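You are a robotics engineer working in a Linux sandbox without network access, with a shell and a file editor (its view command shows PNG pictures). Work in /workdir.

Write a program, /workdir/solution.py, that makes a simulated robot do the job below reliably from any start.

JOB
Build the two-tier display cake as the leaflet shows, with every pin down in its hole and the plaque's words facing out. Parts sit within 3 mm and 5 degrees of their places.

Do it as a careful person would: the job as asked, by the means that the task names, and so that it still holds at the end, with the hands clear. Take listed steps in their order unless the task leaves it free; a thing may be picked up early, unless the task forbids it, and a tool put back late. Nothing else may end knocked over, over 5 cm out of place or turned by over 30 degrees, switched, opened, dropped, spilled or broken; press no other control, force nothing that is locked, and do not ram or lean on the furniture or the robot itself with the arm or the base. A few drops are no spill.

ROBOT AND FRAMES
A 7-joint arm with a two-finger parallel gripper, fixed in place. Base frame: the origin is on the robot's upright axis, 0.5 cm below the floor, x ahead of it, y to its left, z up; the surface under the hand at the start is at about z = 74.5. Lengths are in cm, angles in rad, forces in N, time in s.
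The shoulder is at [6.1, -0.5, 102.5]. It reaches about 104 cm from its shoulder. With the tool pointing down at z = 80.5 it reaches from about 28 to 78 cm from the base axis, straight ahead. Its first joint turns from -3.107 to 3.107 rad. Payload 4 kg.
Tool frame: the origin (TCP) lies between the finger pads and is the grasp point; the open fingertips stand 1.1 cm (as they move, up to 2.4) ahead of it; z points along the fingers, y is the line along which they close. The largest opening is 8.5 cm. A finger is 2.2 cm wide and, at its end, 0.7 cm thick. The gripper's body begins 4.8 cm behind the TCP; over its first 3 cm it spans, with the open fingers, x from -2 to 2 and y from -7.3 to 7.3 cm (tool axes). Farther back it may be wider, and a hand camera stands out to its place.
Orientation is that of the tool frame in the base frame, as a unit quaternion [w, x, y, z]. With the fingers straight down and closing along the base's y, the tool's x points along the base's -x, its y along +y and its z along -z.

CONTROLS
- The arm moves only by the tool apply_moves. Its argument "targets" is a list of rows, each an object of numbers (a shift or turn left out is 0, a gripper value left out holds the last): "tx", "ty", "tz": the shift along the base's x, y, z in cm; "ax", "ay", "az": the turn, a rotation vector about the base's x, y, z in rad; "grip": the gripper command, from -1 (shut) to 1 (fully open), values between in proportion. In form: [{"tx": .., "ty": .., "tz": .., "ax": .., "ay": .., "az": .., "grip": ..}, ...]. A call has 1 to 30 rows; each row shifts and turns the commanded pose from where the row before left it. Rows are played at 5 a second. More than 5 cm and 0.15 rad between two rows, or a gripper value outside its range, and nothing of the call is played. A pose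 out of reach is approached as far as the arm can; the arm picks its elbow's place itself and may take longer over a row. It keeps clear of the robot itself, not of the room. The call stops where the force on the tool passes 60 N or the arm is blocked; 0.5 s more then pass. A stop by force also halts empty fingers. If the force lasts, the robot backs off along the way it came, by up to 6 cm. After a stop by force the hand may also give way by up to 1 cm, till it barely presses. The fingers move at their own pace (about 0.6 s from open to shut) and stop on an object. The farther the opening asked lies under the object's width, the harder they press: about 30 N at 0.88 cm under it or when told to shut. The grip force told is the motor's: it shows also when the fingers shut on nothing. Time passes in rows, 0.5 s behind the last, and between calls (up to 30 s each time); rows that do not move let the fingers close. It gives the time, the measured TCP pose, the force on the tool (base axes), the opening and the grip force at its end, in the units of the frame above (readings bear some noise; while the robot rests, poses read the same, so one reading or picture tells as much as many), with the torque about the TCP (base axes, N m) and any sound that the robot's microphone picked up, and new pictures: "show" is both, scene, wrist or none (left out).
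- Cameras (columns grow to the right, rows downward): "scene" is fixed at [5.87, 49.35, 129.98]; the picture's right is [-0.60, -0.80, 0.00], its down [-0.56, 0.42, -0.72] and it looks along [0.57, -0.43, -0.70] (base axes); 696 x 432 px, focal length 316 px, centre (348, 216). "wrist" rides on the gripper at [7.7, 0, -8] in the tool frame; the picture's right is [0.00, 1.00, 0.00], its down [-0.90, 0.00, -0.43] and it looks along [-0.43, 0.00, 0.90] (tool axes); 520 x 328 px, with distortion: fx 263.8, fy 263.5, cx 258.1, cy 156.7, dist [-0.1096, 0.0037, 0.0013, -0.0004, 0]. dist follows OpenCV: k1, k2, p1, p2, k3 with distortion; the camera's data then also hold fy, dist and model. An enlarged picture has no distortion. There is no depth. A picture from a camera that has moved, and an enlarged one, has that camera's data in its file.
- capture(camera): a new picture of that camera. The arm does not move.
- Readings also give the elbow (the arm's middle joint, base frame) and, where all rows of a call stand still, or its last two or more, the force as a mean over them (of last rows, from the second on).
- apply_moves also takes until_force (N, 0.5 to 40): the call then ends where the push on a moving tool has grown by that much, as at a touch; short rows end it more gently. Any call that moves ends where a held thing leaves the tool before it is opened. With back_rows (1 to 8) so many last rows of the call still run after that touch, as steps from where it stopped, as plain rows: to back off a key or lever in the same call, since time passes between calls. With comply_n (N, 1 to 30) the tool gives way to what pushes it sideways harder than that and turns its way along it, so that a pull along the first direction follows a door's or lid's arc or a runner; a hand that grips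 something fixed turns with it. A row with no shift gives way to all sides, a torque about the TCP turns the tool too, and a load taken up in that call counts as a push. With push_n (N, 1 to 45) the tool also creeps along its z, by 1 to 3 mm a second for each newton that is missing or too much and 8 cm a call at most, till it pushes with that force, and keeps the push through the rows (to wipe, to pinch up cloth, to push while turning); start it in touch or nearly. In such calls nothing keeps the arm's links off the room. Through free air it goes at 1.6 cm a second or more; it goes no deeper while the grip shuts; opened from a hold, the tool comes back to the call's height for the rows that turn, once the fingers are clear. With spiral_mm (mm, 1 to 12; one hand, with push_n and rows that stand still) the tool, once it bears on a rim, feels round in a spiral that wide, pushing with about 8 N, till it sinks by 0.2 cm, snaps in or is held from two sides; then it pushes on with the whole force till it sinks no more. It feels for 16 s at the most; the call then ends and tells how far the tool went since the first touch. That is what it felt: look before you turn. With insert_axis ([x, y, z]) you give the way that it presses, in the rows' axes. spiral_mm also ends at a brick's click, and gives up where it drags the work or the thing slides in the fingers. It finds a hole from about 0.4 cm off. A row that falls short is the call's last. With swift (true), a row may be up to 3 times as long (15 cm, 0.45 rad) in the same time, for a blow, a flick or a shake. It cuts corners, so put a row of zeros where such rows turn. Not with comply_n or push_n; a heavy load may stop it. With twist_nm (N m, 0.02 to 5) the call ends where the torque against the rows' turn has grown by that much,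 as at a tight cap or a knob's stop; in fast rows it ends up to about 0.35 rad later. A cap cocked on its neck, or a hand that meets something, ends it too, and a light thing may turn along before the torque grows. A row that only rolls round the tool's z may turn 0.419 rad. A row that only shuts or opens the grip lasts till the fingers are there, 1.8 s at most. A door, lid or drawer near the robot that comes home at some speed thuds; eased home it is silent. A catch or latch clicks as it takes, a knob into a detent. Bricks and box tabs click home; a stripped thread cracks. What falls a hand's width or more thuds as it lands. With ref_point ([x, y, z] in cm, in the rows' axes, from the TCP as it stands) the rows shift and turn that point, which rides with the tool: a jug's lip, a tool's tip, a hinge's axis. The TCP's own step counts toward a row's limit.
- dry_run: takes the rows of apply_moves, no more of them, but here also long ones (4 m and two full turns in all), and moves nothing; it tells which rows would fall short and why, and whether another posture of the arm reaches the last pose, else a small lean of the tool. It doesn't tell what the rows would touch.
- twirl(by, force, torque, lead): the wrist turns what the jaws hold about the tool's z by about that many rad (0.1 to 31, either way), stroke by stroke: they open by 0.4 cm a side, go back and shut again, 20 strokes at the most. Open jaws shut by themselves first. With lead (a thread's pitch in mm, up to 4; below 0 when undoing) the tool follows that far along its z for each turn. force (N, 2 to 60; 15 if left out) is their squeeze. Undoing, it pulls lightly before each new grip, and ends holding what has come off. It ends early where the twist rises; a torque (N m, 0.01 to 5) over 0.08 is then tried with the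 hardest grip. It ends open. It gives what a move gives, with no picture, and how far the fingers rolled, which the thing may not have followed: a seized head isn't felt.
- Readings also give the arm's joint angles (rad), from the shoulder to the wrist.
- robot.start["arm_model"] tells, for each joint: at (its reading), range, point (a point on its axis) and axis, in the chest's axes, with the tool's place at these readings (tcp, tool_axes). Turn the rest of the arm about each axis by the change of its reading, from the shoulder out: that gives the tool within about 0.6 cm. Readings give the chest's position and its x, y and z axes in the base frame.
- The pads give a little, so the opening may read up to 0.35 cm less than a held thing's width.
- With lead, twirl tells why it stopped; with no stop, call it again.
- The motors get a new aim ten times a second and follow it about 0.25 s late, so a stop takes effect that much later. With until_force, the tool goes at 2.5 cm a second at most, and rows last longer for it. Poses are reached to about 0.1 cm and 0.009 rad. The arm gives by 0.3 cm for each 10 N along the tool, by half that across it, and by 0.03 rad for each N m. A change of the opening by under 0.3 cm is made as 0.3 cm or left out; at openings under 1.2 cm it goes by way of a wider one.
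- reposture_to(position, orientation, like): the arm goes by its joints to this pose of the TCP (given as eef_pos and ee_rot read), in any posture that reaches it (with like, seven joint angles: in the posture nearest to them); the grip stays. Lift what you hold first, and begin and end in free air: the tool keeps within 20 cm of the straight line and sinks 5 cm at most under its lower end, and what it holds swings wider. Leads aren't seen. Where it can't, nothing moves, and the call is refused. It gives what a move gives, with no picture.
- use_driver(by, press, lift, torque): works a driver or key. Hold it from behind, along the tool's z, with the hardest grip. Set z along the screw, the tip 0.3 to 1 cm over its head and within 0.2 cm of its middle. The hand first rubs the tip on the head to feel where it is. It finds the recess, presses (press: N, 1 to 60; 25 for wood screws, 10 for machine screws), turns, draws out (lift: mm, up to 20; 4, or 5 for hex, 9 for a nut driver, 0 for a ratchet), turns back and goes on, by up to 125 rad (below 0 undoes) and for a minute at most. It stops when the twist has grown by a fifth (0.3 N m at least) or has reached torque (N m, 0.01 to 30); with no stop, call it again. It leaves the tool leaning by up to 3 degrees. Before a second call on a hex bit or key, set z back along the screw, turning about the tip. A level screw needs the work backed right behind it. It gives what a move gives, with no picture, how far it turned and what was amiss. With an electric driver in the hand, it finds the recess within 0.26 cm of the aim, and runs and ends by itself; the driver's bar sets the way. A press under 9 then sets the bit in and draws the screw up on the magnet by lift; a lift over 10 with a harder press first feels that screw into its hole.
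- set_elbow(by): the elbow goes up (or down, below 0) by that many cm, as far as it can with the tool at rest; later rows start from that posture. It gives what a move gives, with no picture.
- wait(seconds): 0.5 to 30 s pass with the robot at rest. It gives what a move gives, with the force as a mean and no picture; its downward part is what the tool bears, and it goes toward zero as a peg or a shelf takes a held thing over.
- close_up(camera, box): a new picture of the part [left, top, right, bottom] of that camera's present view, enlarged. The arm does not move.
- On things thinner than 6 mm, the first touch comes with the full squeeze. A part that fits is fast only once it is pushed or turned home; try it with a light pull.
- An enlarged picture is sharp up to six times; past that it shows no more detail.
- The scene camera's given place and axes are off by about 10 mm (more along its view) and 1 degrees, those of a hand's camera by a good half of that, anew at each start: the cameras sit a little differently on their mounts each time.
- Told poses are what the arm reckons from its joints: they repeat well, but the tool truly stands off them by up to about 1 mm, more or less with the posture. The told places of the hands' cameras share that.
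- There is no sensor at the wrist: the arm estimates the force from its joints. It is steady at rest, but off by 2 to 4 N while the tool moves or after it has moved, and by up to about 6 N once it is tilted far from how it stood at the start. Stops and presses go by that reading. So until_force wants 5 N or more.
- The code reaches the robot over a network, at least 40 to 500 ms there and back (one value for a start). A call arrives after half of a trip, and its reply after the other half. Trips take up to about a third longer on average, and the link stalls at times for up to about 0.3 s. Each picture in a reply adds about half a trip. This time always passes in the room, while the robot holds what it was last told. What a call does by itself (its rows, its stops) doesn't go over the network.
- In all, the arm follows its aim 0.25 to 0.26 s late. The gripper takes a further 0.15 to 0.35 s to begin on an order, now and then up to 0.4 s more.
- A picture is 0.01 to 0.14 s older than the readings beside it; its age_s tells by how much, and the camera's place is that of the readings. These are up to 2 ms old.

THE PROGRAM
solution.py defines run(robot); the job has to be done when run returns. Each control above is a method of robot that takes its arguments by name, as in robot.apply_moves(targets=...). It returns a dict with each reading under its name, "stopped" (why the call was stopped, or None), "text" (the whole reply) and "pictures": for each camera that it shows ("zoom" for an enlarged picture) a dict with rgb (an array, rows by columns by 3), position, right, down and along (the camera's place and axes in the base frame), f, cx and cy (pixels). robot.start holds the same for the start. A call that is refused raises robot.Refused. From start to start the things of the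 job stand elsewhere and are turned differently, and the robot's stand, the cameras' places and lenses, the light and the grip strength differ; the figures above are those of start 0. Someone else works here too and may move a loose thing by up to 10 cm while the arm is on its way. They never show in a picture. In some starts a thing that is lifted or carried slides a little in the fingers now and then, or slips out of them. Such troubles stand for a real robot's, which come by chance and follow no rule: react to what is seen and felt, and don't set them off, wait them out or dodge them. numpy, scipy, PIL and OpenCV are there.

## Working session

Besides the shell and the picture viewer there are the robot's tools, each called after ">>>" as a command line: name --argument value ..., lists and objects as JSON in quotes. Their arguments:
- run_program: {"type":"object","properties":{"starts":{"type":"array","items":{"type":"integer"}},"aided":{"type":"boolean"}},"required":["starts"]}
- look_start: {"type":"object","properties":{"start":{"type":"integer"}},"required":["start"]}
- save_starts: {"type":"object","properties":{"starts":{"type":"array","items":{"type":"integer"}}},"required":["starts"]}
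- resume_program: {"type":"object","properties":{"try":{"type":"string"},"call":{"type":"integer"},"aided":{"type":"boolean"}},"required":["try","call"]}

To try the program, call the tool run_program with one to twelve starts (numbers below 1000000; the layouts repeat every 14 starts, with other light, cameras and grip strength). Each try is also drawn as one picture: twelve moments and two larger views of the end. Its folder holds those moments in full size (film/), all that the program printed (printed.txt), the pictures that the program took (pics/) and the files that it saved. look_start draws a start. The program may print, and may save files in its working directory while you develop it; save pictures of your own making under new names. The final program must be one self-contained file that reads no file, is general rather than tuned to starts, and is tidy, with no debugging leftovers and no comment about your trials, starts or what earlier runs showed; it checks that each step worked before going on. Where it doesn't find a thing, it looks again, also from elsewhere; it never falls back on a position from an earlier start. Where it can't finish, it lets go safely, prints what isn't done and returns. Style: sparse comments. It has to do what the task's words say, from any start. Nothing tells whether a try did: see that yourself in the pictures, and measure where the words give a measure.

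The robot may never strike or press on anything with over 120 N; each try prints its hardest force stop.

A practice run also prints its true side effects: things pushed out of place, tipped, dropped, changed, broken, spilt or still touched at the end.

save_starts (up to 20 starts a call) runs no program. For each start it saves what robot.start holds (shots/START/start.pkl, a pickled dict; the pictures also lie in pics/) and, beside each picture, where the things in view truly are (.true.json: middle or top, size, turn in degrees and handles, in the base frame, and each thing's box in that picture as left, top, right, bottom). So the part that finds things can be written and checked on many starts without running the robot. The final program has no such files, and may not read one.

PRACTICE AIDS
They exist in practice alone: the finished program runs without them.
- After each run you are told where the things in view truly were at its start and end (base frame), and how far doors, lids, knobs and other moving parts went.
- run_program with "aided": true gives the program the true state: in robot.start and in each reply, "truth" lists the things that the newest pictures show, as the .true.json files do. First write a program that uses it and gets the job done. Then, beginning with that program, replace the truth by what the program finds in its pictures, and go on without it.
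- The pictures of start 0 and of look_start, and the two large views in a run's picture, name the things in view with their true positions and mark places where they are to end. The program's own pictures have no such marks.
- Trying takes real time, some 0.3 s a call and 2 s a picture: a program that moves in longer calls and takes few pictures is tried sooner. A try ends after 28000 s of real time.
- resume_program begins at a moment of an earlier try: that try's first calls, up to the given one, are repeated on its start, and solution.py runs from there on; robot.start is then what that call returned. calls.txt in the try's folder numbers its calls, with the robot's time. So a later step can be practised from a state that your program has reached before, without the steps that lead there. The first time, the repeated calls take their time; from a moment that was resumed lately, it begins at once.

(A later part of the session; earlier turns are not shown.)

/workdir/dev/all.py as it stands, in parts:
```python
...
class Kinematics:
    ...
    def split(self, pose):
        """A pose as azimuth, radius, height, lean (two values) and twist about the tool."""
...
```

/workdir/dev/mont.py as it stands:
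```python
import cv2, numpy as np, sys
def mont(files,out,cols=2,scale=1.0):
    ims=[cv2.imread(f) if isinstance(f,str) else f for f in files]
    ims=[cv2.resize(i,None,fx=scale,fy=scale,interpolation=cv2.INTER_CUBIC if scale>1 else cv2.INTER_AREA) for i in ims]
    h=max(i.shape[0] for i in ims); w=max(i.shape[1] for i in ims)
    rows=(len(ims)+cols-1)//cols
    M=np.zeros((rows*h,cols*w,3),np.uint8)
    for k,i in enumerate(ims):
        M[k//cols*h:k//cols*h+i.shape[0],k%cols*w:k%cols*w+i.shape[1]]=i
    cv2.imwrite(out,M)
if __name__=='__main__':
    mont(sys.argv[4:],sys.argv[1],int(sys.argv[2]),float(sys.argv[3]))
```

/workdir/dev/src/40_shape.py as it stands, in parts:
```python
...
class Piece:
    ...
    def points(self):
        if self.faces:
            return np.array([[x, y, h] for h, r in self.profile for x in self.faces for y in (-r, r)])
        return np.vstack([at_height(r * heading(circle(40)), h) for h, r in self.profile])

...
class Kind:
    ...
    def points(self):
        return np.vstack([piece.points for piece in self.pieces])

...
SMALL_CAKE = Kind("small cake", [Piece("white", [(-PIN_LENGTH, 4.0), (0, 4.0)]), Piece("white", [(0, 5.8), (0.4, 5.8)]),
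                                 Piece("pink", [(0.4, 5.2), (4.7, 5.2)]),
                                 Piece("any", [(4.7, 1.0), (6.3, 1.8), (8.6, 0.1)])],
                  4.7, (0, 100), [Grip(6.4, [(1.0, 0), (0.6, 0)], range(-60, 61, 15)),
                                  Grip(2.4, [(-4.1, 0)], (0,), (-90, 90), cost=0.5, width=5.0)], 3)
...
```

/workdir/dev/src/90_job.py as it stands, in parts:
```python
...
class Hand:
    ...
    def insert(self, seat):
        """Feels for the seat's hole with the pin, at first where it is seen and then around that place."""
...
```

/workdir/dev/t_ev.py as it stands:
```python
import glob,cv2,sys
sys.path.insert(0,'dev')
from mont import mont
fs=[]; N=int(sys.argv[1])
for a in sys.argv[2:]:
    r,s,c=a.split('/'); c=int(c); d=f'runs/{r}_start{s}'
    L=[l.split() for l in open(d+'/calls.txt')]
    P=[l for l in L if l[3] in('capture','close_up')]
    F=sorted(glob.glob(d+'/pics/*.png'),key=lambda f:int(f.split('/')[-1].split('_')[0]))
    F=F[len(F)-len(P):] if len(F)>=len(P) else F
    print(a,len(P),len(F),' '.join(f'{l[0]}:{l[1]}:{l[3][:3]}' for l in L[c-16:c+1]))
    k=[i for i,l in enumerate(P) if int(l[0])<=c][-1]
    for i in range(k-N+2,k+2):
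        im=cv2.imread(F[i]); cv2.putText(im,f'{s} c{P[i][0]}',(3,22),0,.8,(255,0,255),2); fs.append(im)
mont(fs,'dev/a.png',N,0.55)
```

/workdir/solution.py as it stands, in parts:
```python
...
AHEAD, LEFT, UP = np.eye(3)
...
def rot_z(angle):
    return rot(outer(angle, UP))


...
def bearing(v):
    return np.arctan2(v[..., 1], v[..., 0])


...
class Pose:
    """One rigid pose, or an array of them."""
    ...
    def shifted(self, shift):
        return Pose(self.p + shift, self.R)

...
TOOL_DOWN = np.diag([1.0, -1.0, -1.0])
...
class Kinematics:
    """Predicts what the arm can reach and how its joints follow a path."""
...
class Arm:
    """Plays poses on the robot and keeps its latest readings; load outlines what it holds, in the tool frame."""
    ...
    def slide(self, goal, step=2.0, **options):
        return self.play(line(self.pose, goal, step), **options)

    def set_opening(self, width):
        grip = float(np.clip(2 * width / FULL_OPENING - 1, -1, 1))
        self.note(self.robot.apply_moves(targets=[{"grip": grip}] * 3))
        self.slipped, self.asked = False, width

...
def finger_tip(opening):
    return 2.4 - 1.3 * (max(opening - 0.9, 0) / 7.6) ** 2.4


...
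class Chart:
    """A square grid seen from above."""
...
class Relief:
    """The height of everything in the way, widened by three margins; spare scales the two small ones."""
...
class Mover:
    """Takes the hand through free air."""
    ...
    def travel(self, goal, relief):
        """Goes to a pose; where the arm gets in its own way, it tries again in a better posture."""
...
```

```bash
cd /workdir; cat > dev/t_rs.py <<'E'
import glob,sys
for d in sorted(glob.glob(f'runs/{sys.argv[1]}_start*')):
    L=[l.split() for l in open(d+'/calls.txt')]
    out=[];n=0;first=None
    for l in L:
        if l[3]=='capture':
            if n==0: first=l
            n+=1
        elif l[3]=='close_up':
            if n>=4: out.append((int(first[0]),n))
            n=0
    print(d[-3:],out[1:])
E
python3 dev/t_rs.py 055; cat dev/src/80_plan.py
```

```text
158 [(71, 6)]
159 []
160 []
161 []
162 []
163 []
164 [(220, 22)]
165 [(239, 22), (623, 22), (680, 22), (736, 22), (795, 22), (851, 22), (908, 22), (963, 22), (1019, 22), (1078, 22), (1132, 22), (1188, 22), (1243, 22), (1299, 22), (1358, 22), (1412, 22), (1469, 22)]
# ---------------------------------------------------------------- choosing grasps

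STEEPEST_LEAN = rad(66)
RELEASE_ROOM = 0.8
HOP_COST = 2.0


@dataclass
class Grasp:
    """The tool's pose in a part's frame, the part's width there, and a cost; or arrays of these."""
    tool: Pose
    width: np.ndarray
    cost: np.ndarray = 0.0

    def __getitem__(self, index):
        return Grasp(self.tool[index], np.asarray(self.width)[index], np.asarray(self.cost)[index])


def fruit_between_pads(kind, tool, depth, off):
    """Where, in a tool's axes, the pads meet a fruit and how wide it is there: by its body, or else end to end."""
    for points in (kind.body.points, kind.points):
        across = tool.inverse().carry(points)
        ends = across[[across[:, 1].argmin(), across[:, 1].argmax()]]
        middle, (aside, width, deeper) = np.r_[ends.mean(0)[:2], ends[:, 2].max()], np.ptp(ends, axis=0)
        x, y, z = (tool.inverse().carry(outer(np.linspace(-PIN_LENGTH, 0, 13), UP)) - middle).T
        pin_in_the_way = (abs(y) > width / 2) & (abs(x - off) < 1.45) & (z < depth + 0.35)
        if aside / 2 + abs(off) < 0.85 and np.hypot(aside, deeper) < 0.33 * width and not pin_in_the_way.any():
            return middle, width
    return None, 0


def grasp_at(kind, grip, spot, angle, skew, side):
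    """One grasp of a part, or None if the pads would not hold it."""
    depth, off = spot[0], spot[1] * np.copysign(1, np.sin(2 * angle))
    tool = Pose(grip.height * UP, rot_z(side) @ rot(skew * AHEAD) @ rot(angle * LEFT) @ TOOL_DOWN)
    middle, width = np.zeros(3), grip.width or kind.width(grip.height)
    if kind.round:
        middle, width = fruit_between_pads(kind, tool, depth, off)
    if middle is None:
        return None
    tool = tool @ Pose(middle + [off, 0, depth - finger_tip(width)])
    return tool, round(width, 1), grip.cost + abs(skew) + 0.7 * max(1 - depth, 0) + abs(off)


@lru_cache(maxsize=None)
def grasps_of(kind):
    sides = circle(2) if kind is PLAQUE else circle(24)[:24 // kind.symmetry]
    found = [grasp_at(kind, grip, *choice) for grip in kind.grips
             for choice in product(grip.spots, rad(grip.angles), rad(grip.skews), sides)]
    tools, widths, costs = zip(*filter(None, found))
    return Grasp(Pose.gather(tools), np.array(widths), np.array(costs))


@dataclass
class Plan:
    """How to take a part, and either the seat it goes into or where it is put down for a new grasp."""
    cost: float
    tool: Pose = None
    grasp: Grasp = None
    room: float = 0.0
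    seat: Seat = None
    rest: Pose = None


def cheapest(plans):
    return min(plans, key=lambda plan: plan.cost, default=Plan(np.inf))


class Planner:
    """Weighs the ways of handling one part among everything else on the table."""

    def __init__(self, kinematics, scene, part, spare=1.0):
        self.kin, self.scene, self.part, self.kind = kinematics, scene, part, part.kind
        self.relief = scene.relief(part, spare)

    def access(self, poses, grasps, room, lift=2.5):
        """For poses of the part and grasps: the least cost over the part's symmetric turns, and its pose so turned."""
        turned = poses[:, None] @ Pose(R=rot_z(circle(self.kind.symmetry)))
        up = turned.R[..., 2, :]
        lean, slant = np.arccos(np.clip(-up @ grasps.tool.z.T, -1, 1)), abs(up @ grasps.tool.y.T)
        cost = np.full(lean.shape, np.inf)
        for width in np.unique(grasps.width):
            options = np.argwhere((lean < STEEPEST_LEAN) & (slant < 0.27) & (grasps.width == width))
            for first in range(0, len(options), 1000):
                i, j, k = options[first:first + 1000].T
                tools = turned[i, j] @ grasps.tool[k]
                way = tools, tools.shifted(lift * UP), self.kin.drawn_in(tools.shifted((lift + 5) * UP), 1.5)
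                slack = np.min([self.kin.slack(stop) for stop in way], 0)
                reached = slack > 0.13 * self.relief.spare - 0.1
                i, j, k, tools, slack = (values[reached] for values in (i, j, k, tools, slack))
                crowding = self.relief.crowding(tools, width, room)
                cost[i, j, k] = ramp(slack, 0.3, 0) + 0.6 * crowding + self.kin.misgiving(tools)
        cost += 0.6 * lean ** 2 + 2.5 * slant
        return cost.min(1), turned[np.arange(len(cost))[:, None], cost.argmin(1)]

    def seating(self, poses, grasps):
        """As access, for seats. The camera should see the pin; a fruit may be let go with it most of the way in."""
        rise = 0.45 * self.kind.round * UP
        cost, turned = self.access(poses.shifted(rise), grasps, RELEASE_ROOM, 7.5 if self.kind is PLAQUE else 2.5)
        pin_angle = np.arcsin(-grasps.tool.x[:, 2]) + (0 if self.kind.round else rad(20))
        return cost + 0.5 * ramp(pin_angle, rad(25), rad(5)) + 3 * ramp(pin_angle, rad(9), 0), turned.shifted(-rise)

    def rests(self):
        """For each of the best places to put the part down, the poses in which it can rest there."""
        scene, kind = self.scene, self.kind
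        stand = [scene.plaque_stand @ Pose(R=rot_z(circle(2)))] if kind is PLAQUE and scene.plaque_stand else []
        return stand + [Pose.gather([kind.resting(spot, circle(12), tilt) for tilt in kind.rests])
                        for spot in scene.open_spots(self.part, self.kin.shoulder)]

    def plan(self, seats):
        """The best way to take the part on toward one of the seats, or just out of the way if there are none."""
        kind, grasps, pose = self.kind, grasps_of(self.kind), self.part.pose
        if kind.symmetry == 24:
            pose = Pose(pose.p, rot_z(bearing(pose.z)) @ rot(angle_between(pose.z, UP) * LEFT))
        (wide, wide_pose), (narrow, narrow_pose) = (self.access(pose[None], grasps, room) for room in (1.3, 0.6))
        taking = np.minimum(wide[0], narrow[0] + 0.5) + grasps.cost

        def with_grasp(k, further_cost, **goal):
            turned, room = (wide_pose, 1.3) if wide[0, k] < narrow[0, k] + 0.5 else (narrow_pose, 0.6)
            return Plan(taking[k] + further_cost, turned[0, k] @ grasps.tool[k], grasps[k], room, **goal)

        final = np.flatnonzero((abs(grasps.tool.y[:, 2]) < 0.2) & (grasps.tool.z[:, 2] < -0.45))
        seating = np.full((1, len(final)), np.inf)
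        if seats:
            seating = self.seating(Pose.gather([self.scene.pose_of(seat) for seat in seats]), grasps[final])[0]
        if kind is SMALL_CAKE and not self.part.upright:  # its turn is known only once it stands
            seats = []
        best = cheapest(with_grasp(k, cost, seat=seat)
                        for seat, costs in zip(seats, seating) for k, cost in zip(final, costs))
        if kind is PLAQUE and self.scene.plaque_stand and not self.part.upright:
            seating = np.r_[seating, 1 + self.access(self.rests()[0], grasps[final], RELEASE_ROOM)[0]]
        usable = np.array([k for k in np.argsort(taking)[:120] if taking[k] < np.inf], int)
        for number, rests in enumerate(self.rests() if len(usable) else []):
            if best.cost < HOP_COST + 2.0 + 0.7 * number:
                break
            way = flat_distance(kind.centre(rests), kind.centre(pose))
            retaking = self.access(rests.shifted(-0.12 * kind.round * UP), grasps[final], 1.5)[0]
            onward = np.interp((retaking + grasps.cost[final] + seating.min(0)).min(1), [0, 6, 15], [0, 6, 7.5])
            next_rest = np.r_[onward[12:], onward[-12:]]
            onward += (0.65 if kind is STRAWBERRY else 0.2) * (next_rest - onward)  # how likely it is to tip over
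            unchanged = (way < 4) & (rests.z @ pose.z > 0.9) & ((rests.x @ pose.x > 0) | (kind is not PLAQUE))
            onward += np.where(unchanged, np.inf, 0.7 * angle_between(rests.z, UP) + 0.01 * way)
            further = HOP_COST + self.access(rests, grasps[usable], RELEASE_ROOM)[0] + onward[:, None]
            i, k = np.unravel_index(np.argmin(further + taking[usable]), further.shape)
            best = cheapest([best, with_grasp(usable[k], further[i, k], rest=rests[i])])
        return best

    def places_to_put_down(self, grasp, first_choice):
        for rests in [first_choice[None]] + self.rests():
            cost, turned = self.access(rests.shifted(0.15 * UP), grasp[None], RELEASE_ROOM)
            if cost.min() < np.inf:
                yield turned[np.argmin(cost[:, 0] + angle_between(rests.z, UP)), 0]
```

```bash
cd /workdir && sed -n 598,624p runs/055_start165/calls.txt | awk '{printf "%s:%s:%s ", $1,$2,substr($4,1,3)}'; echo; sed -i 's/N,0.55)/N,float(__import__("os").environ.get("S",.55)))/' dev/t_ev.py; S=0.7 python3 dev/t_ev.py 4 055/165/621 055/165/677 | cut -c1-30
```

```text
598:1246.3:clo 599:1248.9:app 600:1249.0:clo 601:1251.6:app 602:1251.8:clo 603:1254.6:set 604:1258.7:app 605:1258.9:clo 606:1261.0:app 607:1261.2:clo 608:1263.2:app 609:1265.5:app 610:1267.6:app 611:1267.8:clo 612:1270.3:app 613:1272.2:app 614:1274.0:app 615:1274.2:clo 616:1276.0:app 617:1277.3:app 618:1278.5:app 619:1279.8:app 620:1281.1:app 621:1282.8:app 622:1288.1:app 623:1288.3:cap 624:1290.5:app 
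055/165/621 620 620 606:1261.0
055/165/677 620 620 662:1347.2
```

View /workdir/dev/a.png

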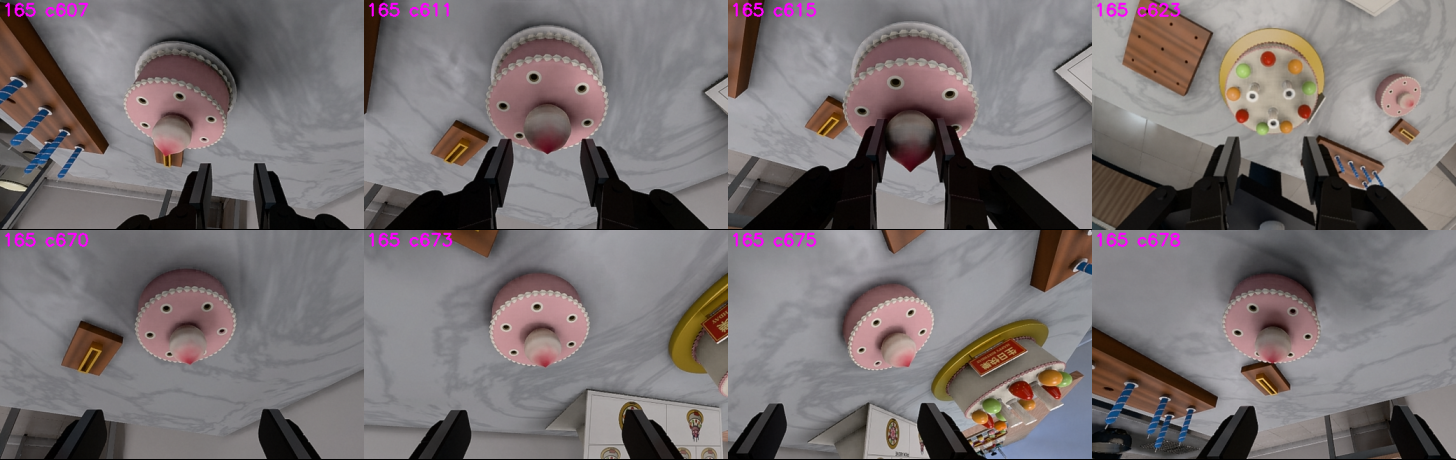

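```bash
cd /workdir && grep -n "^SMALL_CAKE" -A6 dev/src/40_shape.py; cp dev/final_050.py solution.py && cat >> solution.py <<'E'

def run(robot):
    s = robot.start
    print(s["eef_pos"], s["gripper_width"], s["grasp_force"], s.get("stopped"), [l for l in s["text"].split("\n") if "ound" in l or "heard" in l])
    arm = Arm(robot); kin = Kinematics(robot.start)
    mover = Mover(arm, None, kin)
    r = robot.wait(seconds=2); print([l for l in r["text"].split("\n") if "ound" in l or "heard" in l])
    arm.set_opening(6)
    r = robot.capture(camera="scene")
    t = [t for t in r["truth"] if "small" in t["name"]][0]
    print({k: t[k] for k in t if k in ("centre", "tilt", "size")})
    chart = Chart(30 * AHEAD, 90, 0.5)
    relief = Relief(chart, np.full(chart.points.shape[:2], 80.0))
    p = np.array(t["centre"]) + (SMALL_CAKE.grips[0].height - 3.7) * UP
    tool = Pose(p + (finger_tip(3.6) - 1.0) * UP, rot_z(bearing(p - kin.shoulder)) @ TOOL_DOWN)
    mover.travel(tool.shifted(10 * UP), relief)
    arm.slide(tool, until_force=8)
    arm.set_opening(3.3); print(arm.opening, arm.grip_force)
    for k in range(8):
        r = robot.apply_moves(targets=[{"tz": 0.3}, {}, {}])
        print(r["eef_pos"], r["ft_force"], r["gripper_width"], r["stopped"])
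        if abs(r["ft_force"][2]) > 15: break
    r = robot.capture(camera="wrist")
    print([t["centre"] for t in r["truth"] if "small" in t["name"]])
E
```

```text
122:SMALL_CAKE = Kind("small cake", [Piece("white", [(-PIN_LENGTH, 4.0), (0, 4.0)]), Piece("white", [(0, 5.8), (0.4, 5.8)]),
123-                                 Piece("pink", [(0.4, 5.2), (4.7, 5.2)]),
124-                                 Piece("any", [(4.7, 1.0), (6.3, 1.8), (8.6, 0.1)])],
125-                  4.7, (0, 100), [Grip(6.4, [(1.0, 0), (0.6, 0)], range(-60, 61, 15)),
126-                                  Grip(2.4, [(-4.1, 0)], (0,), (-90, 90), cost=0.5, width=5.0)], 3)
127-
128-
```

>>> resume_program --try "055_start165" --call 616 --aided true

```text
start 165: the program ran to its end; ended at 1298 s after 12 calls; force stops 0; side effects: cake top is still touched; picture: runs/056_start165/film.png
truly, at the start (base frame, cm): large display cake middle [48.8, 34.9, 77.2], turned 14.0 degrees; wax strawberry middle [37.5, 70.3, 74.6], turned 179.0 degrees; green melon ball middle [64.2, 52.2, 74.3], turned -126.0 degrees; orange melon ball middle [51.0, 65.2, 74.3], turned 44.0 degrees; wax strawberry middle [34.0, 44.7, 74.6], turned 152.0 degrees; green melon ball middle [62.0, 65.1, 75.0], turned -143.0 degrees; orange melon ball middle [46.2, 48.4, 74.8], turned 38.0 degrees; wax strawberry middle [29.8, 59.7, 74.6], turned -78.0 degrees; green melon ball middle [32.8, 34.9, 74.3], turned 148.0 degrees; orange melon ball middle [27.9, 57.4, 74.9], turned -46.0 degrees; cake pillar middle [56.5, -7.8, 76.4], turned 111.0 degrees; cake pillar middle [63.7, -9.0, 76.4], turned 125.0 degrees; cake pillar middle [34.3, 19.6, 76.4], turned -154.0 degrees; small display cake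 middle [61.6, 14.5, 78.2], turned -24.0 degrees; birthday candle middle [43.2, -5.7, 77.8], turned 103.0 degrees; birthday candle middle [43.5, 13.3, 77.8], turned 103.0 degrees
truly, at the end (base frame, cm): large display cake middle [48.8, 34.9, 77.2], turned 14.0 degrees; wax strawberry middle [53.9, 39.8, 81.9], turned -93.0 degrees; green melon ball middle [42.3, 32.0, 81.6], turned -116.0 degrees; orange melon ball middle [44.9, 40.8, 81.6], turned -44.0 degrees; wax strawberry middle [42.0, 36.9, 81.9], turned 91.0 degrees; green melon ball middle [54.6, 30.7, 81.6], turned -48.0 degrees; orange melon ball middle [45.6, 28.5, 81.6], turned 49.0 degrees; wax strawberry middle [50.5, 28.0, 81.9], turned 44.0 degrees; green melon ball middle [49.6, 42.0, 81.6], turned 26.0 degrees; orange melon ball middle [55.9, 35.3, 81.6], turned -165.0 degrees; cake pillar middle [48.0, 38.4, 82.8], turned 39.0 degrees; cake pillar middle [46.2, 32.4, 82.8], turned -86.0 degrees; cake pillar middle [52.2, 33.9, 82.8], turned -47.0 degrees; small display cake middle [66.4, 9.8, 74.4], turned 45.0 degrees; birthday candle middle [43.2, -5.7, 77.8], turned 103.0 degrees; birthday candle middle [43.5, 13.3, 77.8], turned 103.0 degrees
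[59.3, 19.69, 93.89] 3.16 0.1 stopped in row 5: the held thing left the tool; the commanded pose is now the measured one []
[]
{'centre': [66.4, 9.8, 75.7], 'size': [11.6, 11.6, 9.8], 'tilt': 0}
3.55 18.6
[66.31, 9.78, 79.13] [-3.7, 1.5, -9.3] 3.55 None
[66.32, 9.78, 79.13] [-1.7, 1.8, -13.1] 3.55 None
[66.32, 9.78, 79.13] [0.7, 2.5, -14.2] 3.55 None
[66.32, 9.78, 79.13] [2.9, 3.2, -14.8] 3.55 None
[66.32, 9.78, 79.14] [4.8, 3.8, -15.6] 3.55 None
[[66.4, 9.8, 74.4]]
```

```bash
cd /workdir && cp solution.py dev/pull165.py; cp dev/final_050.py solution.py
```

```text
(no output)
```

```bash
cd /workdir && cmp solution.py dev/final_050.py && echo same
```

```text
same
```

>>> run_program --starts '[166,167,168,169,170,171,172,173]'

```text
start 166: the program ran to its end; ended at 1251 s after 663 calls; force stops 0; side effects: none; picture: runs/057_start166/film.png
truly, at the start (base frame, cm): large display cake middle [42.6, 42.2, 78.5], turned -53.0 degrees; wax strawberry middle [19.9, 77.2, 75.9], turned -79.0 degrees; green melon ball middle [38.1, 75.1, 75.6], turned -43.0 degrees; orange melon ball middle [36.8, 55.4, 75.6], turned -164.0 degrees; wax strawberry middle [20.4, 45.5, 75.9], turned 97.0 degrees; green melon ball middle [16.4, 46.3, 76.2], turned 28.0 degrees; orange melon ball middle [0.6, 58.9, 75.6], turned -160.0 degrees; wax strawberry middle [43.5, 72.1, 76.0], turned -34.0 degrees; green melon ball middle [28.4, 41.3, 76.4], turned -61.0 degrees; orange melon ball middle [31.4, 71.2, 75.6], turned 154.0 degrees; cake pillar middle [16.5, 44.3, 77.7], turned -21.0 degrees; cake pillar middle [54.5, 24.7, 77.7], turned -60.0 degrees; cake pillar middle [42.3, 23.2, 77.7], turned -100.0 degrees; small display cake middle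 [67.1, 45.4, 79.5], turned -123.0 degrees; birthday candle middle [51.0, -2.0, 79.1], turned 124.0 degrees; birthday candle middle [44.7, 15.9, 79.1], turned 124.0 degrees
truly, at the end (base frame, cm): large display cake middle [42.6, 42.2, 78.5], turned -53.0 degrees; wax strawberry middle [49.2, 39.4, 83.3], turned 84.0 degrees; green melon ball middle [49.3, 44.3, 82.9], turned 90.0 degrees; orange melon ball middle [35.5, 42.6, 82.9], turned -75.0 degrees; wax strawberry middle [41.7, 49.2, 83.3], turned -44.0 degrees; green melon ball middle [37.4, 47.0, 82.9], turned -99.0 degrees; orange melon ball middle [46.5, 48.1, 82.9], turned -103.0 degrees; wax strawberry middle [37.0, 37.9, 83.3], turned 172.0 degrees; green melon ball middle [41.0, 35.3, 82.9], turned -131.0 degrees; orange melon ball middle [45.8, 35.9, 82.9], turned -80.0 degrees; cake pillar middle [43.1, 38.7, 84.1], turned 76.0 degrees; cake pillar middle [45.5, 44.4, 84.1], turned 82.0 degrees; small display cake middle [42.7, 42.3, 91.2], turned -53.0 degrees; birthday candle middle [44.1, 45.7, 94.5], turned 123.0 degrees; birthday candle middle [40.4, 45.2, 94.5], turned -19.0 degrees; birthday candle middle [44.9, 39.3, 94.5], turned -4.0 degrees
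The cake is built.

start 167: the program ran to its end; ended at 1461 s after 712 calls; force stops 0; side effects: none; picture: runs/057_start167/film.png
truly, at the start (base frame, cm): large display cake middle [52.9, 21.7, 78.5], turned -78.0 degrees; wax strawberry middle [32.9, 56.6, 76.0], turned -107.0 degrees; green melon ball middle [30.8, 59.6, 76.1], turned 10.0 degrees; orange melon ball middle [60.1, 38.8, 76.4], turned 73.0 degrees; wax strawberry middle [35.5, 43.1, 76.0], turned 89.0 degrees; green melon ball middle [34.7, 66.0, 75.6], turned 156.0 degrees; orange melon ball middle [49.4, 35.1, 76.1], turned -177.0 degrees; wax strawberry middle [30.8, 24.4, 75.9], turned 21.0 degrees; green melon ball middle [69.8, 43.3, 75.6], turned -174.0 degrees; orange melon ball middle [28.9, 44.9, 75.6], turned 57.0 degrees; cake pillar middle [37.5, 9.2, 77.7], turned -93.0 degrees; cake pillar middle [42.2, -30.5, 77.7], turned 9.0 degrees; cake pillar middle [36.4, -1.5, 77.7], turned 61.0 degrees; small display cake middle [64.3, -1.2, 79.5], turned -163.0 degrees; birthday candle middle [49.4, -16.7, 79.1], turned 112.0 degrees; birthday candle middle [46.7, 2.1, 79.1], turned 112.0 degrees
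truly, at the end (base frame, cm): large display cake middle [52.9, 21.7, 78.5], turned -78.0 degrees; wax strawberry middle [55.1, 28.4, 83.3], turned -151.0 degrees; green melon ball middle [50.3, 28.2, 83.0], turned -3.0 degrees; orange melon ball middle [46.7, 25.0, 83.0], turned -79.0 degrees; wax strawberry middle [57.7, 16.4, 83.3], turned -123.0 degrees; green melon ball middle [48.6, 16.1, 83.0], turned -94.0 degrees; orange melon ball middle [53.2, 14.6, 83.0], turned 10.0 degrees; wax strawberry middle [46.0, 20.2, 83.3], turned -81.0 degrees; green melon ball middle [60.0, 20.7, 83.0], turned -179.0 degrees; orange melon ball middle [59.0, 25.4, 83.0], turned -107.0 degrees; cake pillar middle [56.5, 22.4, 84.1], turned 158.0 degrees; cake pillar middle [50.6, 24.3, 84.1], turned 141.0 degrees; cake pillar middle [51.9, 18.2, 84.1], turned -123.0 degrees; small display cake middle [53.0, 21.6, 91.2], turned -78.0 degrees; birthday candle middle [56.5, 20.4, 94.5], turned 34.0 degrees; birthday candle middle [53.8, 18.0, 94.5], turned 139.0 degrees
The cake is built.

start 168: the program ran to its end; ended at 1659 s after 696 calls; force stops 0; side effects: none; picture: runs/057_start168/film.png
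truly, at the start (base frame, cm): large display cake middle [52.3, 22.6, 77.8], turned -81.0 degrees; wax strawberry middle [48.2, 36.3, 75.2], turned 117.0 degrees; green melon ball middle [33.0, 44.6, 75.4], turned -68.0 degrees; orange melon ball middle [33.9, 56.9, 75.1], turned -174.0 degrees; wax strawberry middle [54.6, 56.0, 75.2], turned 171.0 degrees; green melon ball middle [67.0, 45.4, 75.4], turned -117.0 degrees; orange melon ball middle [60.0, 46.1, 74.9], turned 134.0 degrees; wax strawberry middle [36.8, 24.9, 75.2], turned 91.0 degrees; green melon ball middle [48.4, 39.4, 75.6], turned -111.0 degrees; orange melon ball middle [26.6, 41.1, 74.9], turned 93.0 degrees; cake pillar middle [54.5, -26.7, 77.0], turned -32.0 degrees; cake pillar middle [55.3, -7.2, 77.0], turned -52.0 degrees; cake pillar middle [37.6, 16.7, 77.0], turned -59.0 degrees; small display cake middle [66.4, 1.1, 78.8], turned -143.0 degrees; birthday candle middle [41.1, -17.7, 78.4], turned 98.0 degrees; birthday candle middle [43.2, 1.2, 78.4], turned 98.0 degrees
truly, at the end (base frame, cm): large display cake middle [52.3, 22.6, 77.8], turned -81.0 degrees; wax strawberry middle [56.7, 17.0, 82.5], turned 64.0 degrees; green melon ball middle [47.6, 17.2, 82.2], turned -179.0 degrees; orange melon ball middle [52.1, 15.4, 82.2], turned 104.0 degrees; wax strawberry middle [54.8, 29.1, 82.5], turned -99.0 degrees; green melon ball middle [59.2, 21.2, 82.2], turned 6.0 degrees; orange melon ball middle [46.2, 26.3, 82.2], turned 148.0 degrees; wax strawberry middle [45.2, 21.5, 82.5], turned 91.0 degrees; green melon ball middle [50.0, 29.3, 82.2], turned 17.0 degrees; orange melon ball middle [58.5, 26.0, 82.2], turned -111.0 degrees; cake pillar middle [50.1, 25.4,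 83.4], turned 101.0 degrees; cake pillar middle [55.9, 23.1, 83.4], turned -153.0 degrees; cake pillar middle [51.0, 19.2, 83.4], turned 46.0 degrees; small display cake middle [52.3, 22.5, 90.5], turned -81.0 degrees; birthday candle middle [48.9, 23.9, 93.8], turned 2.0 degrees; birthday candle middle [51.7, 26.2, 93.8], turned 121.0 degrees
The cake is built.

start 169: the program ran to its end; ended at 1417 s after 666 calls; force stops 0; side effects: none; picture: runs/057_start169/film.png
truly, at the start (base frame, cm): large display cake middle [45.1, -36.4, 77.7], turned -126.0 degrees; wax strawberry middle [49.8, 5.4, 75.1], turned -42.0 degrees; green melon ball middle [70.4, 0.2, 75.3], turned -31.0 degrees; orange melon ball middle [59.0, -32.4, 74.8], turned 113.0 degrees; wax strawberry middle [81.8, -12.3, 75.1], turned -89.0 degrees; green melon ball middle [48.1, -6.4, 74.8], turned 58.0 degrees; orange melon ball middle [20.5, -33.1, 74.8], turned 179.0 degrees; wax strawberry middle [49.7, -21.1, 75.1], turned 17.0 degrees; green melon ball middle [41.8, 0.7, 75.5], turned 49.0 degrees; orange melon ball middle [69.5, -6.9, 75.5], turned -173.0 degrees; cake pillar middle [7.9, -63.8, 74.7], turned 122.0 degrees; cake pillar middle [15.2, -73.9, 76.9], turned 106.0 degrees; cake pillar middle [8.5, -67.3, 76.9], turned 60.0 degrees; small display cake middle [47.1, -65.8, 78.7], turned -98.0 degrees; birthday candle middle [10.7, -57.8, 78.3], turned 50.0 degrees; birthday candle middle [26.1, -46.8, 78.3], turned 50.0 degrees
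truly, at the end (base frame, cm): large display cake middle [45.1, -36.4, 77.7], turned -126.0 degrees; wax strawberry middle [44.4, -43.5, 82.4], turned 24.0 degrees; green melon ball middle [49.1, -42.3, 82.1], turned -36.0 degrees; orange melon ball middle [40.0, -41.4, 82.1], turned -174.0 degrees; wax strawberry middle [51.6, -33.6, 82.4], turned -141.0 degrees; green melon ball middle [38.0, -37.0, 82.1], turned 102.0 degrees; orange melon ball middle [51.9, -38.4, 82.1], turned 159.0 degrees; wax strawberry middle [39.3, -32.3, 82.4], turned -55.0 degrees; green melon ball middle [48.2, -30.0, 82.1], turned -97.0 degrees; orange melon ball middle [43.4, -29.6, 82.1], turned 176.0 degrees; cake pillar middle [45.5, -32.9, 83.3], turned -103.0 degrees; cake pillar middle [48.0, -38.6, 83.3], turned 12.0 degrees; cake pillar middle [41.8, -37.9, 83.3], turned -4.0 degrees; small display cake middle [45.1, -36.5, 90.4], turned -126.0 degrees; birthday candle middle [42.9, -39.5, 93.7], turned 134.0 degrees; birthday candle middle [41.4, -36.1, 93.7], turned -136.0 degrees
The cake is built.

start 170: the program ran to its end; ended at 1521 s after 668 calls; force stops 0; side effects: none; picture: runs/057_start170/film.png
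truly, at the start (base frame, cm): large display cake middle [63.3, 2.9, 78.1], turned -116.0 degrees; wax strawberry middle [43.8, 23.7, 75.5], turned 130.0 degrees; green melon ball middle [53.5, 23.7, 76.9], turned -55.0 degrees; orange melon ball middle [55.6, 41.1, 75.2], turned -37.0 degrees; wax strawberry middle [56.0, 45.8, 75.5], turned 85.0 degrees; green melon ball middle [76.0, 30.6, 75.2], turned -169.0 degrees; orange melon ball middle [66.5, 40.8, 76.0], turned 78.0 degrees; wax strawberry middle [65.8, 37.9, 75.5], turned -177.0 degrees; green melon ball middle [54.5, 16.4, 75.2], turned -35.0 degrees; orange melon ball middle [46.1, -6.4, 75.2], turned 176.0 degrees; cake pillar middle [32.8, -22.5, 77.3], turned 41.0 degrees; cake pillar middle [63.4, -39.4, 77.3], turned 5.0 degrees; cake pillar middle [35.9, -11.0, 77.3], turned -21.0 degrees; small display cake middle [61.6, -21.9, 79.1], turned -116.0 degrees; birthday candle middle [37.7, -31.2, 78.7], turned 66.0 degrees; birthday candle middle [49.4, -16.2, 78.7], turned 66.0 degrees
truly, at the end (base frame, cm): large display cake middle [63.4, 2.9, 78.1], turned -116.0 degrees; wax strawberry middle [57.0, 6.0, 82.8], turned 35.0 degrees; green melon ball middle [65.3, 9.7, 82.5], turned -171.0 degrees; orange melon ball middle [59.2, -2.9, 82.5], turned -166.0 degrees; wax strawberry middle [69.2, 6.9, 82.8], turned -56.0 degrees; orange melon ball middle [60.4, 9.4, 82.5], turned 155.0 degrees; wax strawberry middle [63.9, -4.1, 82.8], turned -24.0 degrees; green melon ball middle [56.5, 1.1, 82.5], turned 116.0 degrees; cake pillar middle [63.1, 6.5, 83.7], turned -36.0 degrees; cake pillar middle [60.4, 0.8, 83.7], turned 44.0 degrees; small display cake middle [63.4, 2.8, 90.8],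 turned 124.0 degrees; birthday candle middle [65.0, 6.2, 94.1], turned 85.0 degrees; birthday candle middle [61.8, -0.5, 94.1], turned -20.0 degrees; birthday candle middle [65.5, -0.2, 94.1], turned -139.0 degrees; birthday candle middle [61.3, 5.9, 94.1], turned 101.0 degrees; birthday candle middle [59.7, 2.6, 94.1], turned -140.0 degrees
The cake is built.

start 171: the program ran to its end; ended at 1670 s after 765 calls; force stops 0; side effects: none; picture: runs/057_start171/film.png
truly, at the start (base frame, cm): large display cake middle [63.3, 17.7, 78.1], turned -87.0 degrees; wax strawberry middle [69.6, 56.8, 75.5], turned -2.0 degrees; green melon ball middle [64.4, 36.3, 76.0], turned 151.0 degrees; orange melon ball middle [65.5, 41.3, 75.2], turned -64.0 degrees; wax strawberry middle [40.2, 26.3, 75.5], turned 78.0 degrees; green melon ball middle [32.1, 49.3, 75.2], turned 152.0 degrees; orange melon ball middle [50.7, 22.5, 75.2], turned 119.0 degrees; wax strawberry middle [40.0, 4.4, 75.5], turned 54.0 degrees; green melon ball middle [28.7, 51.4, 75.4], turned -99.0 degrees; orange melon ball middle [66.9, 30.2, 75.7], turned -127.0 degrees; cake pillar middle [47.9, -0.9, 77.3], turned 17.0 degrees; cake pillar middle [45.3, -11.7, 77.3], turned 15.0 degrees; cake pillar middle [73.7, 0.8, 77.3], turned -157.0 degrees; small display cake middle [84.5, -0.2, 79.1], turned -87.0 degrees; birthday candle middle [59.9, -24.6, 78.7], turned 112.0 degrees; birthday candle middle [57.4, -5.8, 78.7], turned 112.0 degrees
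truly, at the end (base frame, cm): large display cake middle [63.3, 17.7, 78.1], turned -87.0 degrees; wax strawberry middle [66.5, 24.1, 82.8], turned 47.0 degrees; green melon ball middle [70.1, 15.7, 82.5], turned -57.0 degrees; wax strawberry middle [56.2, 17.3, 82.8], turned -168.0 degrees; green melon ball middle [58.2, 12.8, 82.5], turned -107.0 degrees; orange melon ball middle [69.8, 20.5, 82.5], turned -84.0 degrees; green melon ball middle [61.7, 24.6, 82.5], turned -99.0 degrees; orange melon ball middle [57.6, 21.9, 82.5], turned 101.0 degrees; cake pillar middle [61.4, 20.7, 83.7], turned 75.0 degrees; small display cake middle [63.3, 17.7, 90.8], turned 33.0 degrees; birthday candle middle [60.0, 19.3, 94.1], turned 40.0 degrees; birthday candle middle [66.6, 16.0, 94.3], turned -156.0 degrees; birthday candle middle [63.1, 21.4, 94.1], turned -50.0 degrees; birthday candle middle [63.6, 14.0, 94.1], turned -50.0 degrees; birthday candle middle [66.5, 19.7, 94.1], turned 145.0 degrees; birthday plaque middle [52.6, 17.1, 77.5], turned -87.0 degrees
The cake is built.

start 172: the program ran to its end; ended at 1508 s after 773 calls; force stops 0; side effects: none; picture: runs/057_start172/film.png
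truly, at the start (base frame, cm): large display cake middle [45.5, 45.9, 77.5], turned -57.0 degrees; wax strawberry middle [13.0, 73.5, 74.9], turned 128.0 degrees; green melon ball middle [35.1, 33.1, 75.4], turned -150.0 degrees; orange melon ball middle [6.1, 59.6, 74.9], turned 158.0 degrees; wax strawberry middle [20.1, 34.9, 75.0], turned 46.0 degrees; green melon ball middle [12.2, 50.4, 75.4], turned 168.0 degrees; orange melon ball middle [29.4, 87.7, 75.4], turned 82.0 degrees; wax strawberry middle [23.0, 85.6, 75.0], turned 32.0 degrees; green melon ball middle [44.7, 61.8, 74.6], turned -20.0 degrees; orange melon ball middle [39.0, 57.1, 75.4], turned 127.0 degrees; cake pillar middle [37.9, 10.1, 76.7], turned 46.0 degrees; cake pillar middle [36.2, 17.7, 76.7], turned -83.0 degrees; cake pillar middle [61.1, 1.8, 76.7], turned -175.0 degrees; small display cake middle [68.8, 27.6, 78.5], turned -34.0 degrees; birthday candle middle [50.5, 6.8, 78.1], turned 122.0 degrees; birthday candle middle [44.7, 24.9, 78.1], turned 122.0 degrees
truly, at the end (base frame, cm): large display cake middle [45.5, 45.9, 77.5], turned -57.0 degrees; green melon ball middle [43.4, 39.0, 82.0], turned -105.0 degrees; orange melon ball middle [49.7, 51.5, 82.0], turned -112.0 degrees; wax strawberry middle [45.1, 52.9, 82.3], turned -133.0 degrees; green melon ball middle [40.6, 51.0, 82.0], turned 17.0 degrees; orange melon ball middle [38.4, 46.7, 82.0], turned 1.0 degrees; wax strawberry middle [39.5, 42.0, 82.3], turned 84.0 degrees; green melon ball middle [52.4, 47.5, 82.0], turned -173.0 degrees; orange melon ball middle [48.3, 39.3, 82.0], turned 157.0 degrees; cake pillar middle [45.7, 42.3, 83.1], turned 139.0 degrees; cake pillar middle [42.3, 47.5, 83.1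], turned -95.0 degrees; small display cake middle [45.5, 45.9, 90.2], turned -57.0 degrees; birthday candle middle [43.6, 49.0, 93.5], turned 140.0 degrees; birthday candle middle [49.2, 46.0, 93.5], turned -118.0 degrees; birthday candle middle [41.9, 45.6, 93.5], turned 25.0 degrees; birthday candle middle [47.6, 42.8, 93.5], turned -11.0 degrees
The cake is built.

start 173: the program ran to its end; ended at 1570 s after 786 calls; force stops 0; side effects: none; picture: runs/057_start173/film.png
truly, at the start (base frame, cm): large display cake middle [40.8, 43.6, 78.2], turned -55.0 degrees; wax strawberry middle [34.7, 60.7, 75.7], turned -145.0 degrees; green melon ball middle [12.6, 50.8, 76.1], turned -95.0 degrees; orange melon ball middle [4.5, 54.9, 76.1], turned -138.0 degrees; wax strawberry middle [27.6, 73.4, 75.6], turned -150.0 degrees; green melon ball middle [-4.5, 70.1, 75.4], turned 142.0 degrees; orange melon ball middle [10.4, 78.3, 75.4], turned 66.0 degrees; wax strawberry middle [41.2, 63.9, 75.7], turned -176.0 degrees; green melon ball middle [28.6, 38.1, 76.1], turned -10.0 degrees; orange melon ball middle [16.3, 35.4, 75.4], turned 158.0 degrees; cake pillar middle [37.9, 11.2, 77.5], turned 27.0 degrees; cake pillar middle [64.4, -1.3, 77.5], turned -16.0 degrees; cake pillar middle [30.4, 24.2, 77.5], turned -16.0 degrees; small display cake middle [65.1, 34.1, 79.3], turned 49.0 degrees; birthday candle middle [51.5, 4.5, 78.8], turned 125.0 degrees; birthday candle middle [44.7, 22.2, 78.8], turned 125.0 degrees
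truly, at the end (base frame, cm): large display cake middle [40.9, 43.5, 78.2], turned -54.0 degrees; wax strawberry middle [47.3, 40.6, 83.0], turned -116.0 degrees; green melon ball middle [39.1, 36.7, 82.7], turned -145.0 degrees; orange melon ball middle [43.9, 37.1, 82.7], turned 79.0 degrees; wax strawberry middle [40.2, 50.6, 83.0], turned -35.0 degrees; green melon ball middle [47.7, 45.4, 82.7], turned 118.0 degrees; orange melon ball middle [44.9, 49.4, 82.7], turned -67.0 degrees; wax strawberry middle [35.1, 39.4, 83.0], turned 2.0 degrees; green melon ball middle [35.8, 48.5, 82.7], turned 55.0 degrees; orange melon ball middle [33.8, 44.1, 82.7], turned -88.0 degrees; cake pillar middle [43.8, 45.6, 83.8], turned 92.0 degrees; cake pillar middle [37.6, 45.0, 83.8], turned -10.0 degrees; cake pillar middle [41.2, 39.9, 83.8], turned 78.0 degrees; small display cake middle [40.9, 43.4, 90.9], turned 65.0 degrees; birthday candle middle [39.3, 40.1, 94.3], turned -64.0 degrees; birthday candle middle [38.7, 46.4, 94.3], turned -169.0 degrees
The cake is built.
```

```bash
cd /workdir; python3 dev/t_rs.py 057; grep -h "seated.*candle" runs/04[456]*/out.txt | python3 -c "
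import sys,re,numpy as np
z=[float(l.strip().rstrip(']').split()[-1]) for l in sys.stdin if l.strip().endswith(']')]
print(len(z),np.percentile(z,[0,2,10,50,90,98,100]))"; sed -n 640,765p runs/057_start171/calls.txt | awk '{printf "%s:%s ", $1,substr($4,1,2)}'; grep -h -B6 "seated.*candle" runs/046_start133/out.txt | cut -c1-150 | head -24
```

```text
166 []
167 [(69, 6)]
168 []
169 []
170 []
171 [(70, 6), (527, 22)]
172 []
173 [(118, 22), (483, 6)]
141 [-0.18  -0.04   0.02   0.13   0.22   0.408  0.58 ]
640:cl 641:ap 642:ap 643:ap 644:ap 645:ap 646:cl 647:ap 648:cl 649:ap 650:cl 651:ap 652:ap 653:ap 654:cl 655:ap 656:ap 657:ap 658:cl 659:ap 660:ap 661:ca 662:cl 663:ap 664:ap 665:ap 666:ap 667:ap 668:ap 669:cl 670:ap 671:cl 672:ap 673:cl 674:ap 675:ap 676:ap 677:cl 678:ap 679:ap 680:ap 681:cl 682:ap 683:ap 684:ca 685:cl 686:ap 687:ap 688:ap 689:ap 690:ap 691:cl 692:ap 693:cl 694:ap 695:cl 696:ap 697:ap 698:ap 699:cl 700:ap 701:ap 702:ap 703:cl 704:ap 705:ap 706:ca 707:cl 708:ap 709:ap 710:ap 711:ap 712:ap 713:cl 714:se 715:ap 716:cl 717:ap 718:cl 719:ap 720:ap 721:ap 722:cl 723:ap 724:ap 725:ap 726:cl 727:ap 728:ca 729:cl 730:ap 731:ap 732:ap 733:ap 734:ap 735:cl 736:ap 737:cl 738:ap 739:cl 740:ap 741:ap 742:ap 743:cl 744:ap 745:ap 746:ap 747:cl 748:ap 749:ca 750:cl 751:ap 752:ap 753:ap 754:ap 755:ap 756:cl 757:ap 758:ca 759:ap 760:ca 761:ap 762:ca 763:ap 764:ca 765:ap [707 p225 t1427] gripped 0.81 0.7 31.2 [-0.   -0.04  0.03]
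[709 p226 t1429] in hand candle [49.82 34.05 83.82] tilt 0.2 [0.01 0.04 0.02] [ 0.19  0.01 -0.11]
[711 p227 t1432] track 3 4 [ 0.04 -0.03 -0.01] [0.   0.01 0.01]
[712 p228 t1432] in hand candle [ 50.96  54.73 101.8 ] tilt 0.2 [0.   0.04 0.01] [-0.18 -0.    0.1 ]
[714 p228 t1440] felt [0.02 0.03 0.22] True F[-0.6  1.2  0.1]
[715 p228 t1442] press [0.05 0.02 0.2 ] F[0.1 1.5 5.4]
[718 p229 t1446] seated True candle [50.89 54.85 94.97] tilt 0.0 [ 0.02 -0.02  0.09]
--
[728 p232 t1462] gripped 0.81 0.7 31.0 [-0.04 -0.03 -0.01]
[730 p233 t1464] in hand candle [53.5  31.04 83.77] tilt 0.3 [-0.01  0.02 -0.03] [-0.34  0.02  0.13]
[733 p234 t1472] track 5 5 [-0.15 -0.01  0.01] [0.01 0.01 0.02 0.07]
[734 p235 t1472] in hand candle [ 48.43  52.01 101.94] tilt 0.4 [-0.01  0.04 -0.04] [-0.3   0.03  0.11]
[736 p235 t1480] felt [ 0.01 -0.07  0.22] True F[0.3 1.1 1.9]
[737 p235 t1481] press [-0.   -0.03  0.22] F[ 0.  -1.4  6. ]
[740 p236 t1485] seated True candle [48.31 52.05 95.  ] tilt 0.0 [ 0.   -0.01  0.17]
--
[750 p239 t1504] gripped 0.81 0.7 31.0 [ 0.04 -0.02 -0.03]
[752 p240 t1506] in hand candle [56.97 28.16 83.73] tilt 0.8 [0.01 0.02 0.02] [-0.43  0.01  0.25]
[755 p241 t1516] track 4 4 [ 0.04  0.07 -0.02] [0.   0.01 0.01 0.02]
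[756 p242 t1516] in hand candle [ 45.86  59.   101.99] tilt 0.2 [0.01 0.04 0.02] [-0.27  0.01  0.16]
[758 p242 t1524] felt [-0.01 -0.03  0.24] True F[ 1.7  1.8 -0.2]
[759 p242 t1525] press [-0.03  0.05  0.21] F[0.8 1.3 5.5]
[762 p243 t1529] seated True candle [45.94 59.12 94.96] tilt 0.0 [0.03 0.02 0.18]
--
```

```bash
cd /workdir && S=0.5 python3 dev/t_ev.py 6 057/171/527 057/173/118 055/164/220 055/165/239 | cut -c1-330; cp dev/a.png dev/b.png; python3 - <<'E'
import glob,cv2,sys
sys.path.insert(0,'dev')
from mont import mont
fs=[]
for d in sorted(glob.glob('runs/055_start*'))[:7]+sorted(glob.glob('runs/057_start*')):
    w=sorted(glob.glob(d+'/pics/*_wrist.png'),key=lambda f:int(f.split('/')[-1].split('_')[0]))[-4:]
    for f in (w[0],w[2]):
        im=cv2.imread(f)[10:250,80:440].copy(); cv2.putText(im,d[-3:],(3,16),0,.6,(255,0,255),2); fs.append(im)
mont(fs,'dev/a.png',6,0.8)
E
```

```text
057/171/527 256 256 512:1155.2:app 513:1157.3:app 514:1157.6:clo 515:1160.0:app 516:1160.2:clo 517:1166.8:app 518:1170.2:app 519:1170.6:clo 520:1172.5:app 521:1179.2:app 522:1183.5:app 523:1186.5:app 524:1186.8:clo 525:1188.2:app 526:1193.1:app 527:1193.5:cap 528:1195.6:app
057/173/118 260 260 103:201.7:clo 104:203.3:app 105:203.5:clo 106:205.4:app 107:205.6:clo 108:211.9:app 109:215.9:app 110:216.1:clo 111:219.0:app 112:225.3:app 113:228.6:app 114:230.7:app 115:230.8:clo 116:231.9:app 117:234.2:app 118:234.3:cap 119:236.5:app
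055/164/220 253 253 205:409.5:app 206:409.6:clo 207:413.6:app 208:413.7:clo 209:417.0:app 210:417.1:clo 211:420.2:app 212:420.2:clo 213:423.2:app 214:424.6:app 215:426.6:app 216:426.7:clo 217:428.3:app 218:429.3:app 219:432.2:app 220:432.3:cap 221:434.0:app
055/165/239 620 620 224:459.2:app 225:461.3:app 226:464.4:app 227:466.3:app 228:468.3:app 229:470.3:app 230:470.5:clo 231:472.9:app 232:473.1:clo 233:477.5:app 234:477.6:clo 235:482.0:app 236:482.2:clo 237:488.7:app 238:490.7:app 239:490.9:cap 240:493.1:app
```

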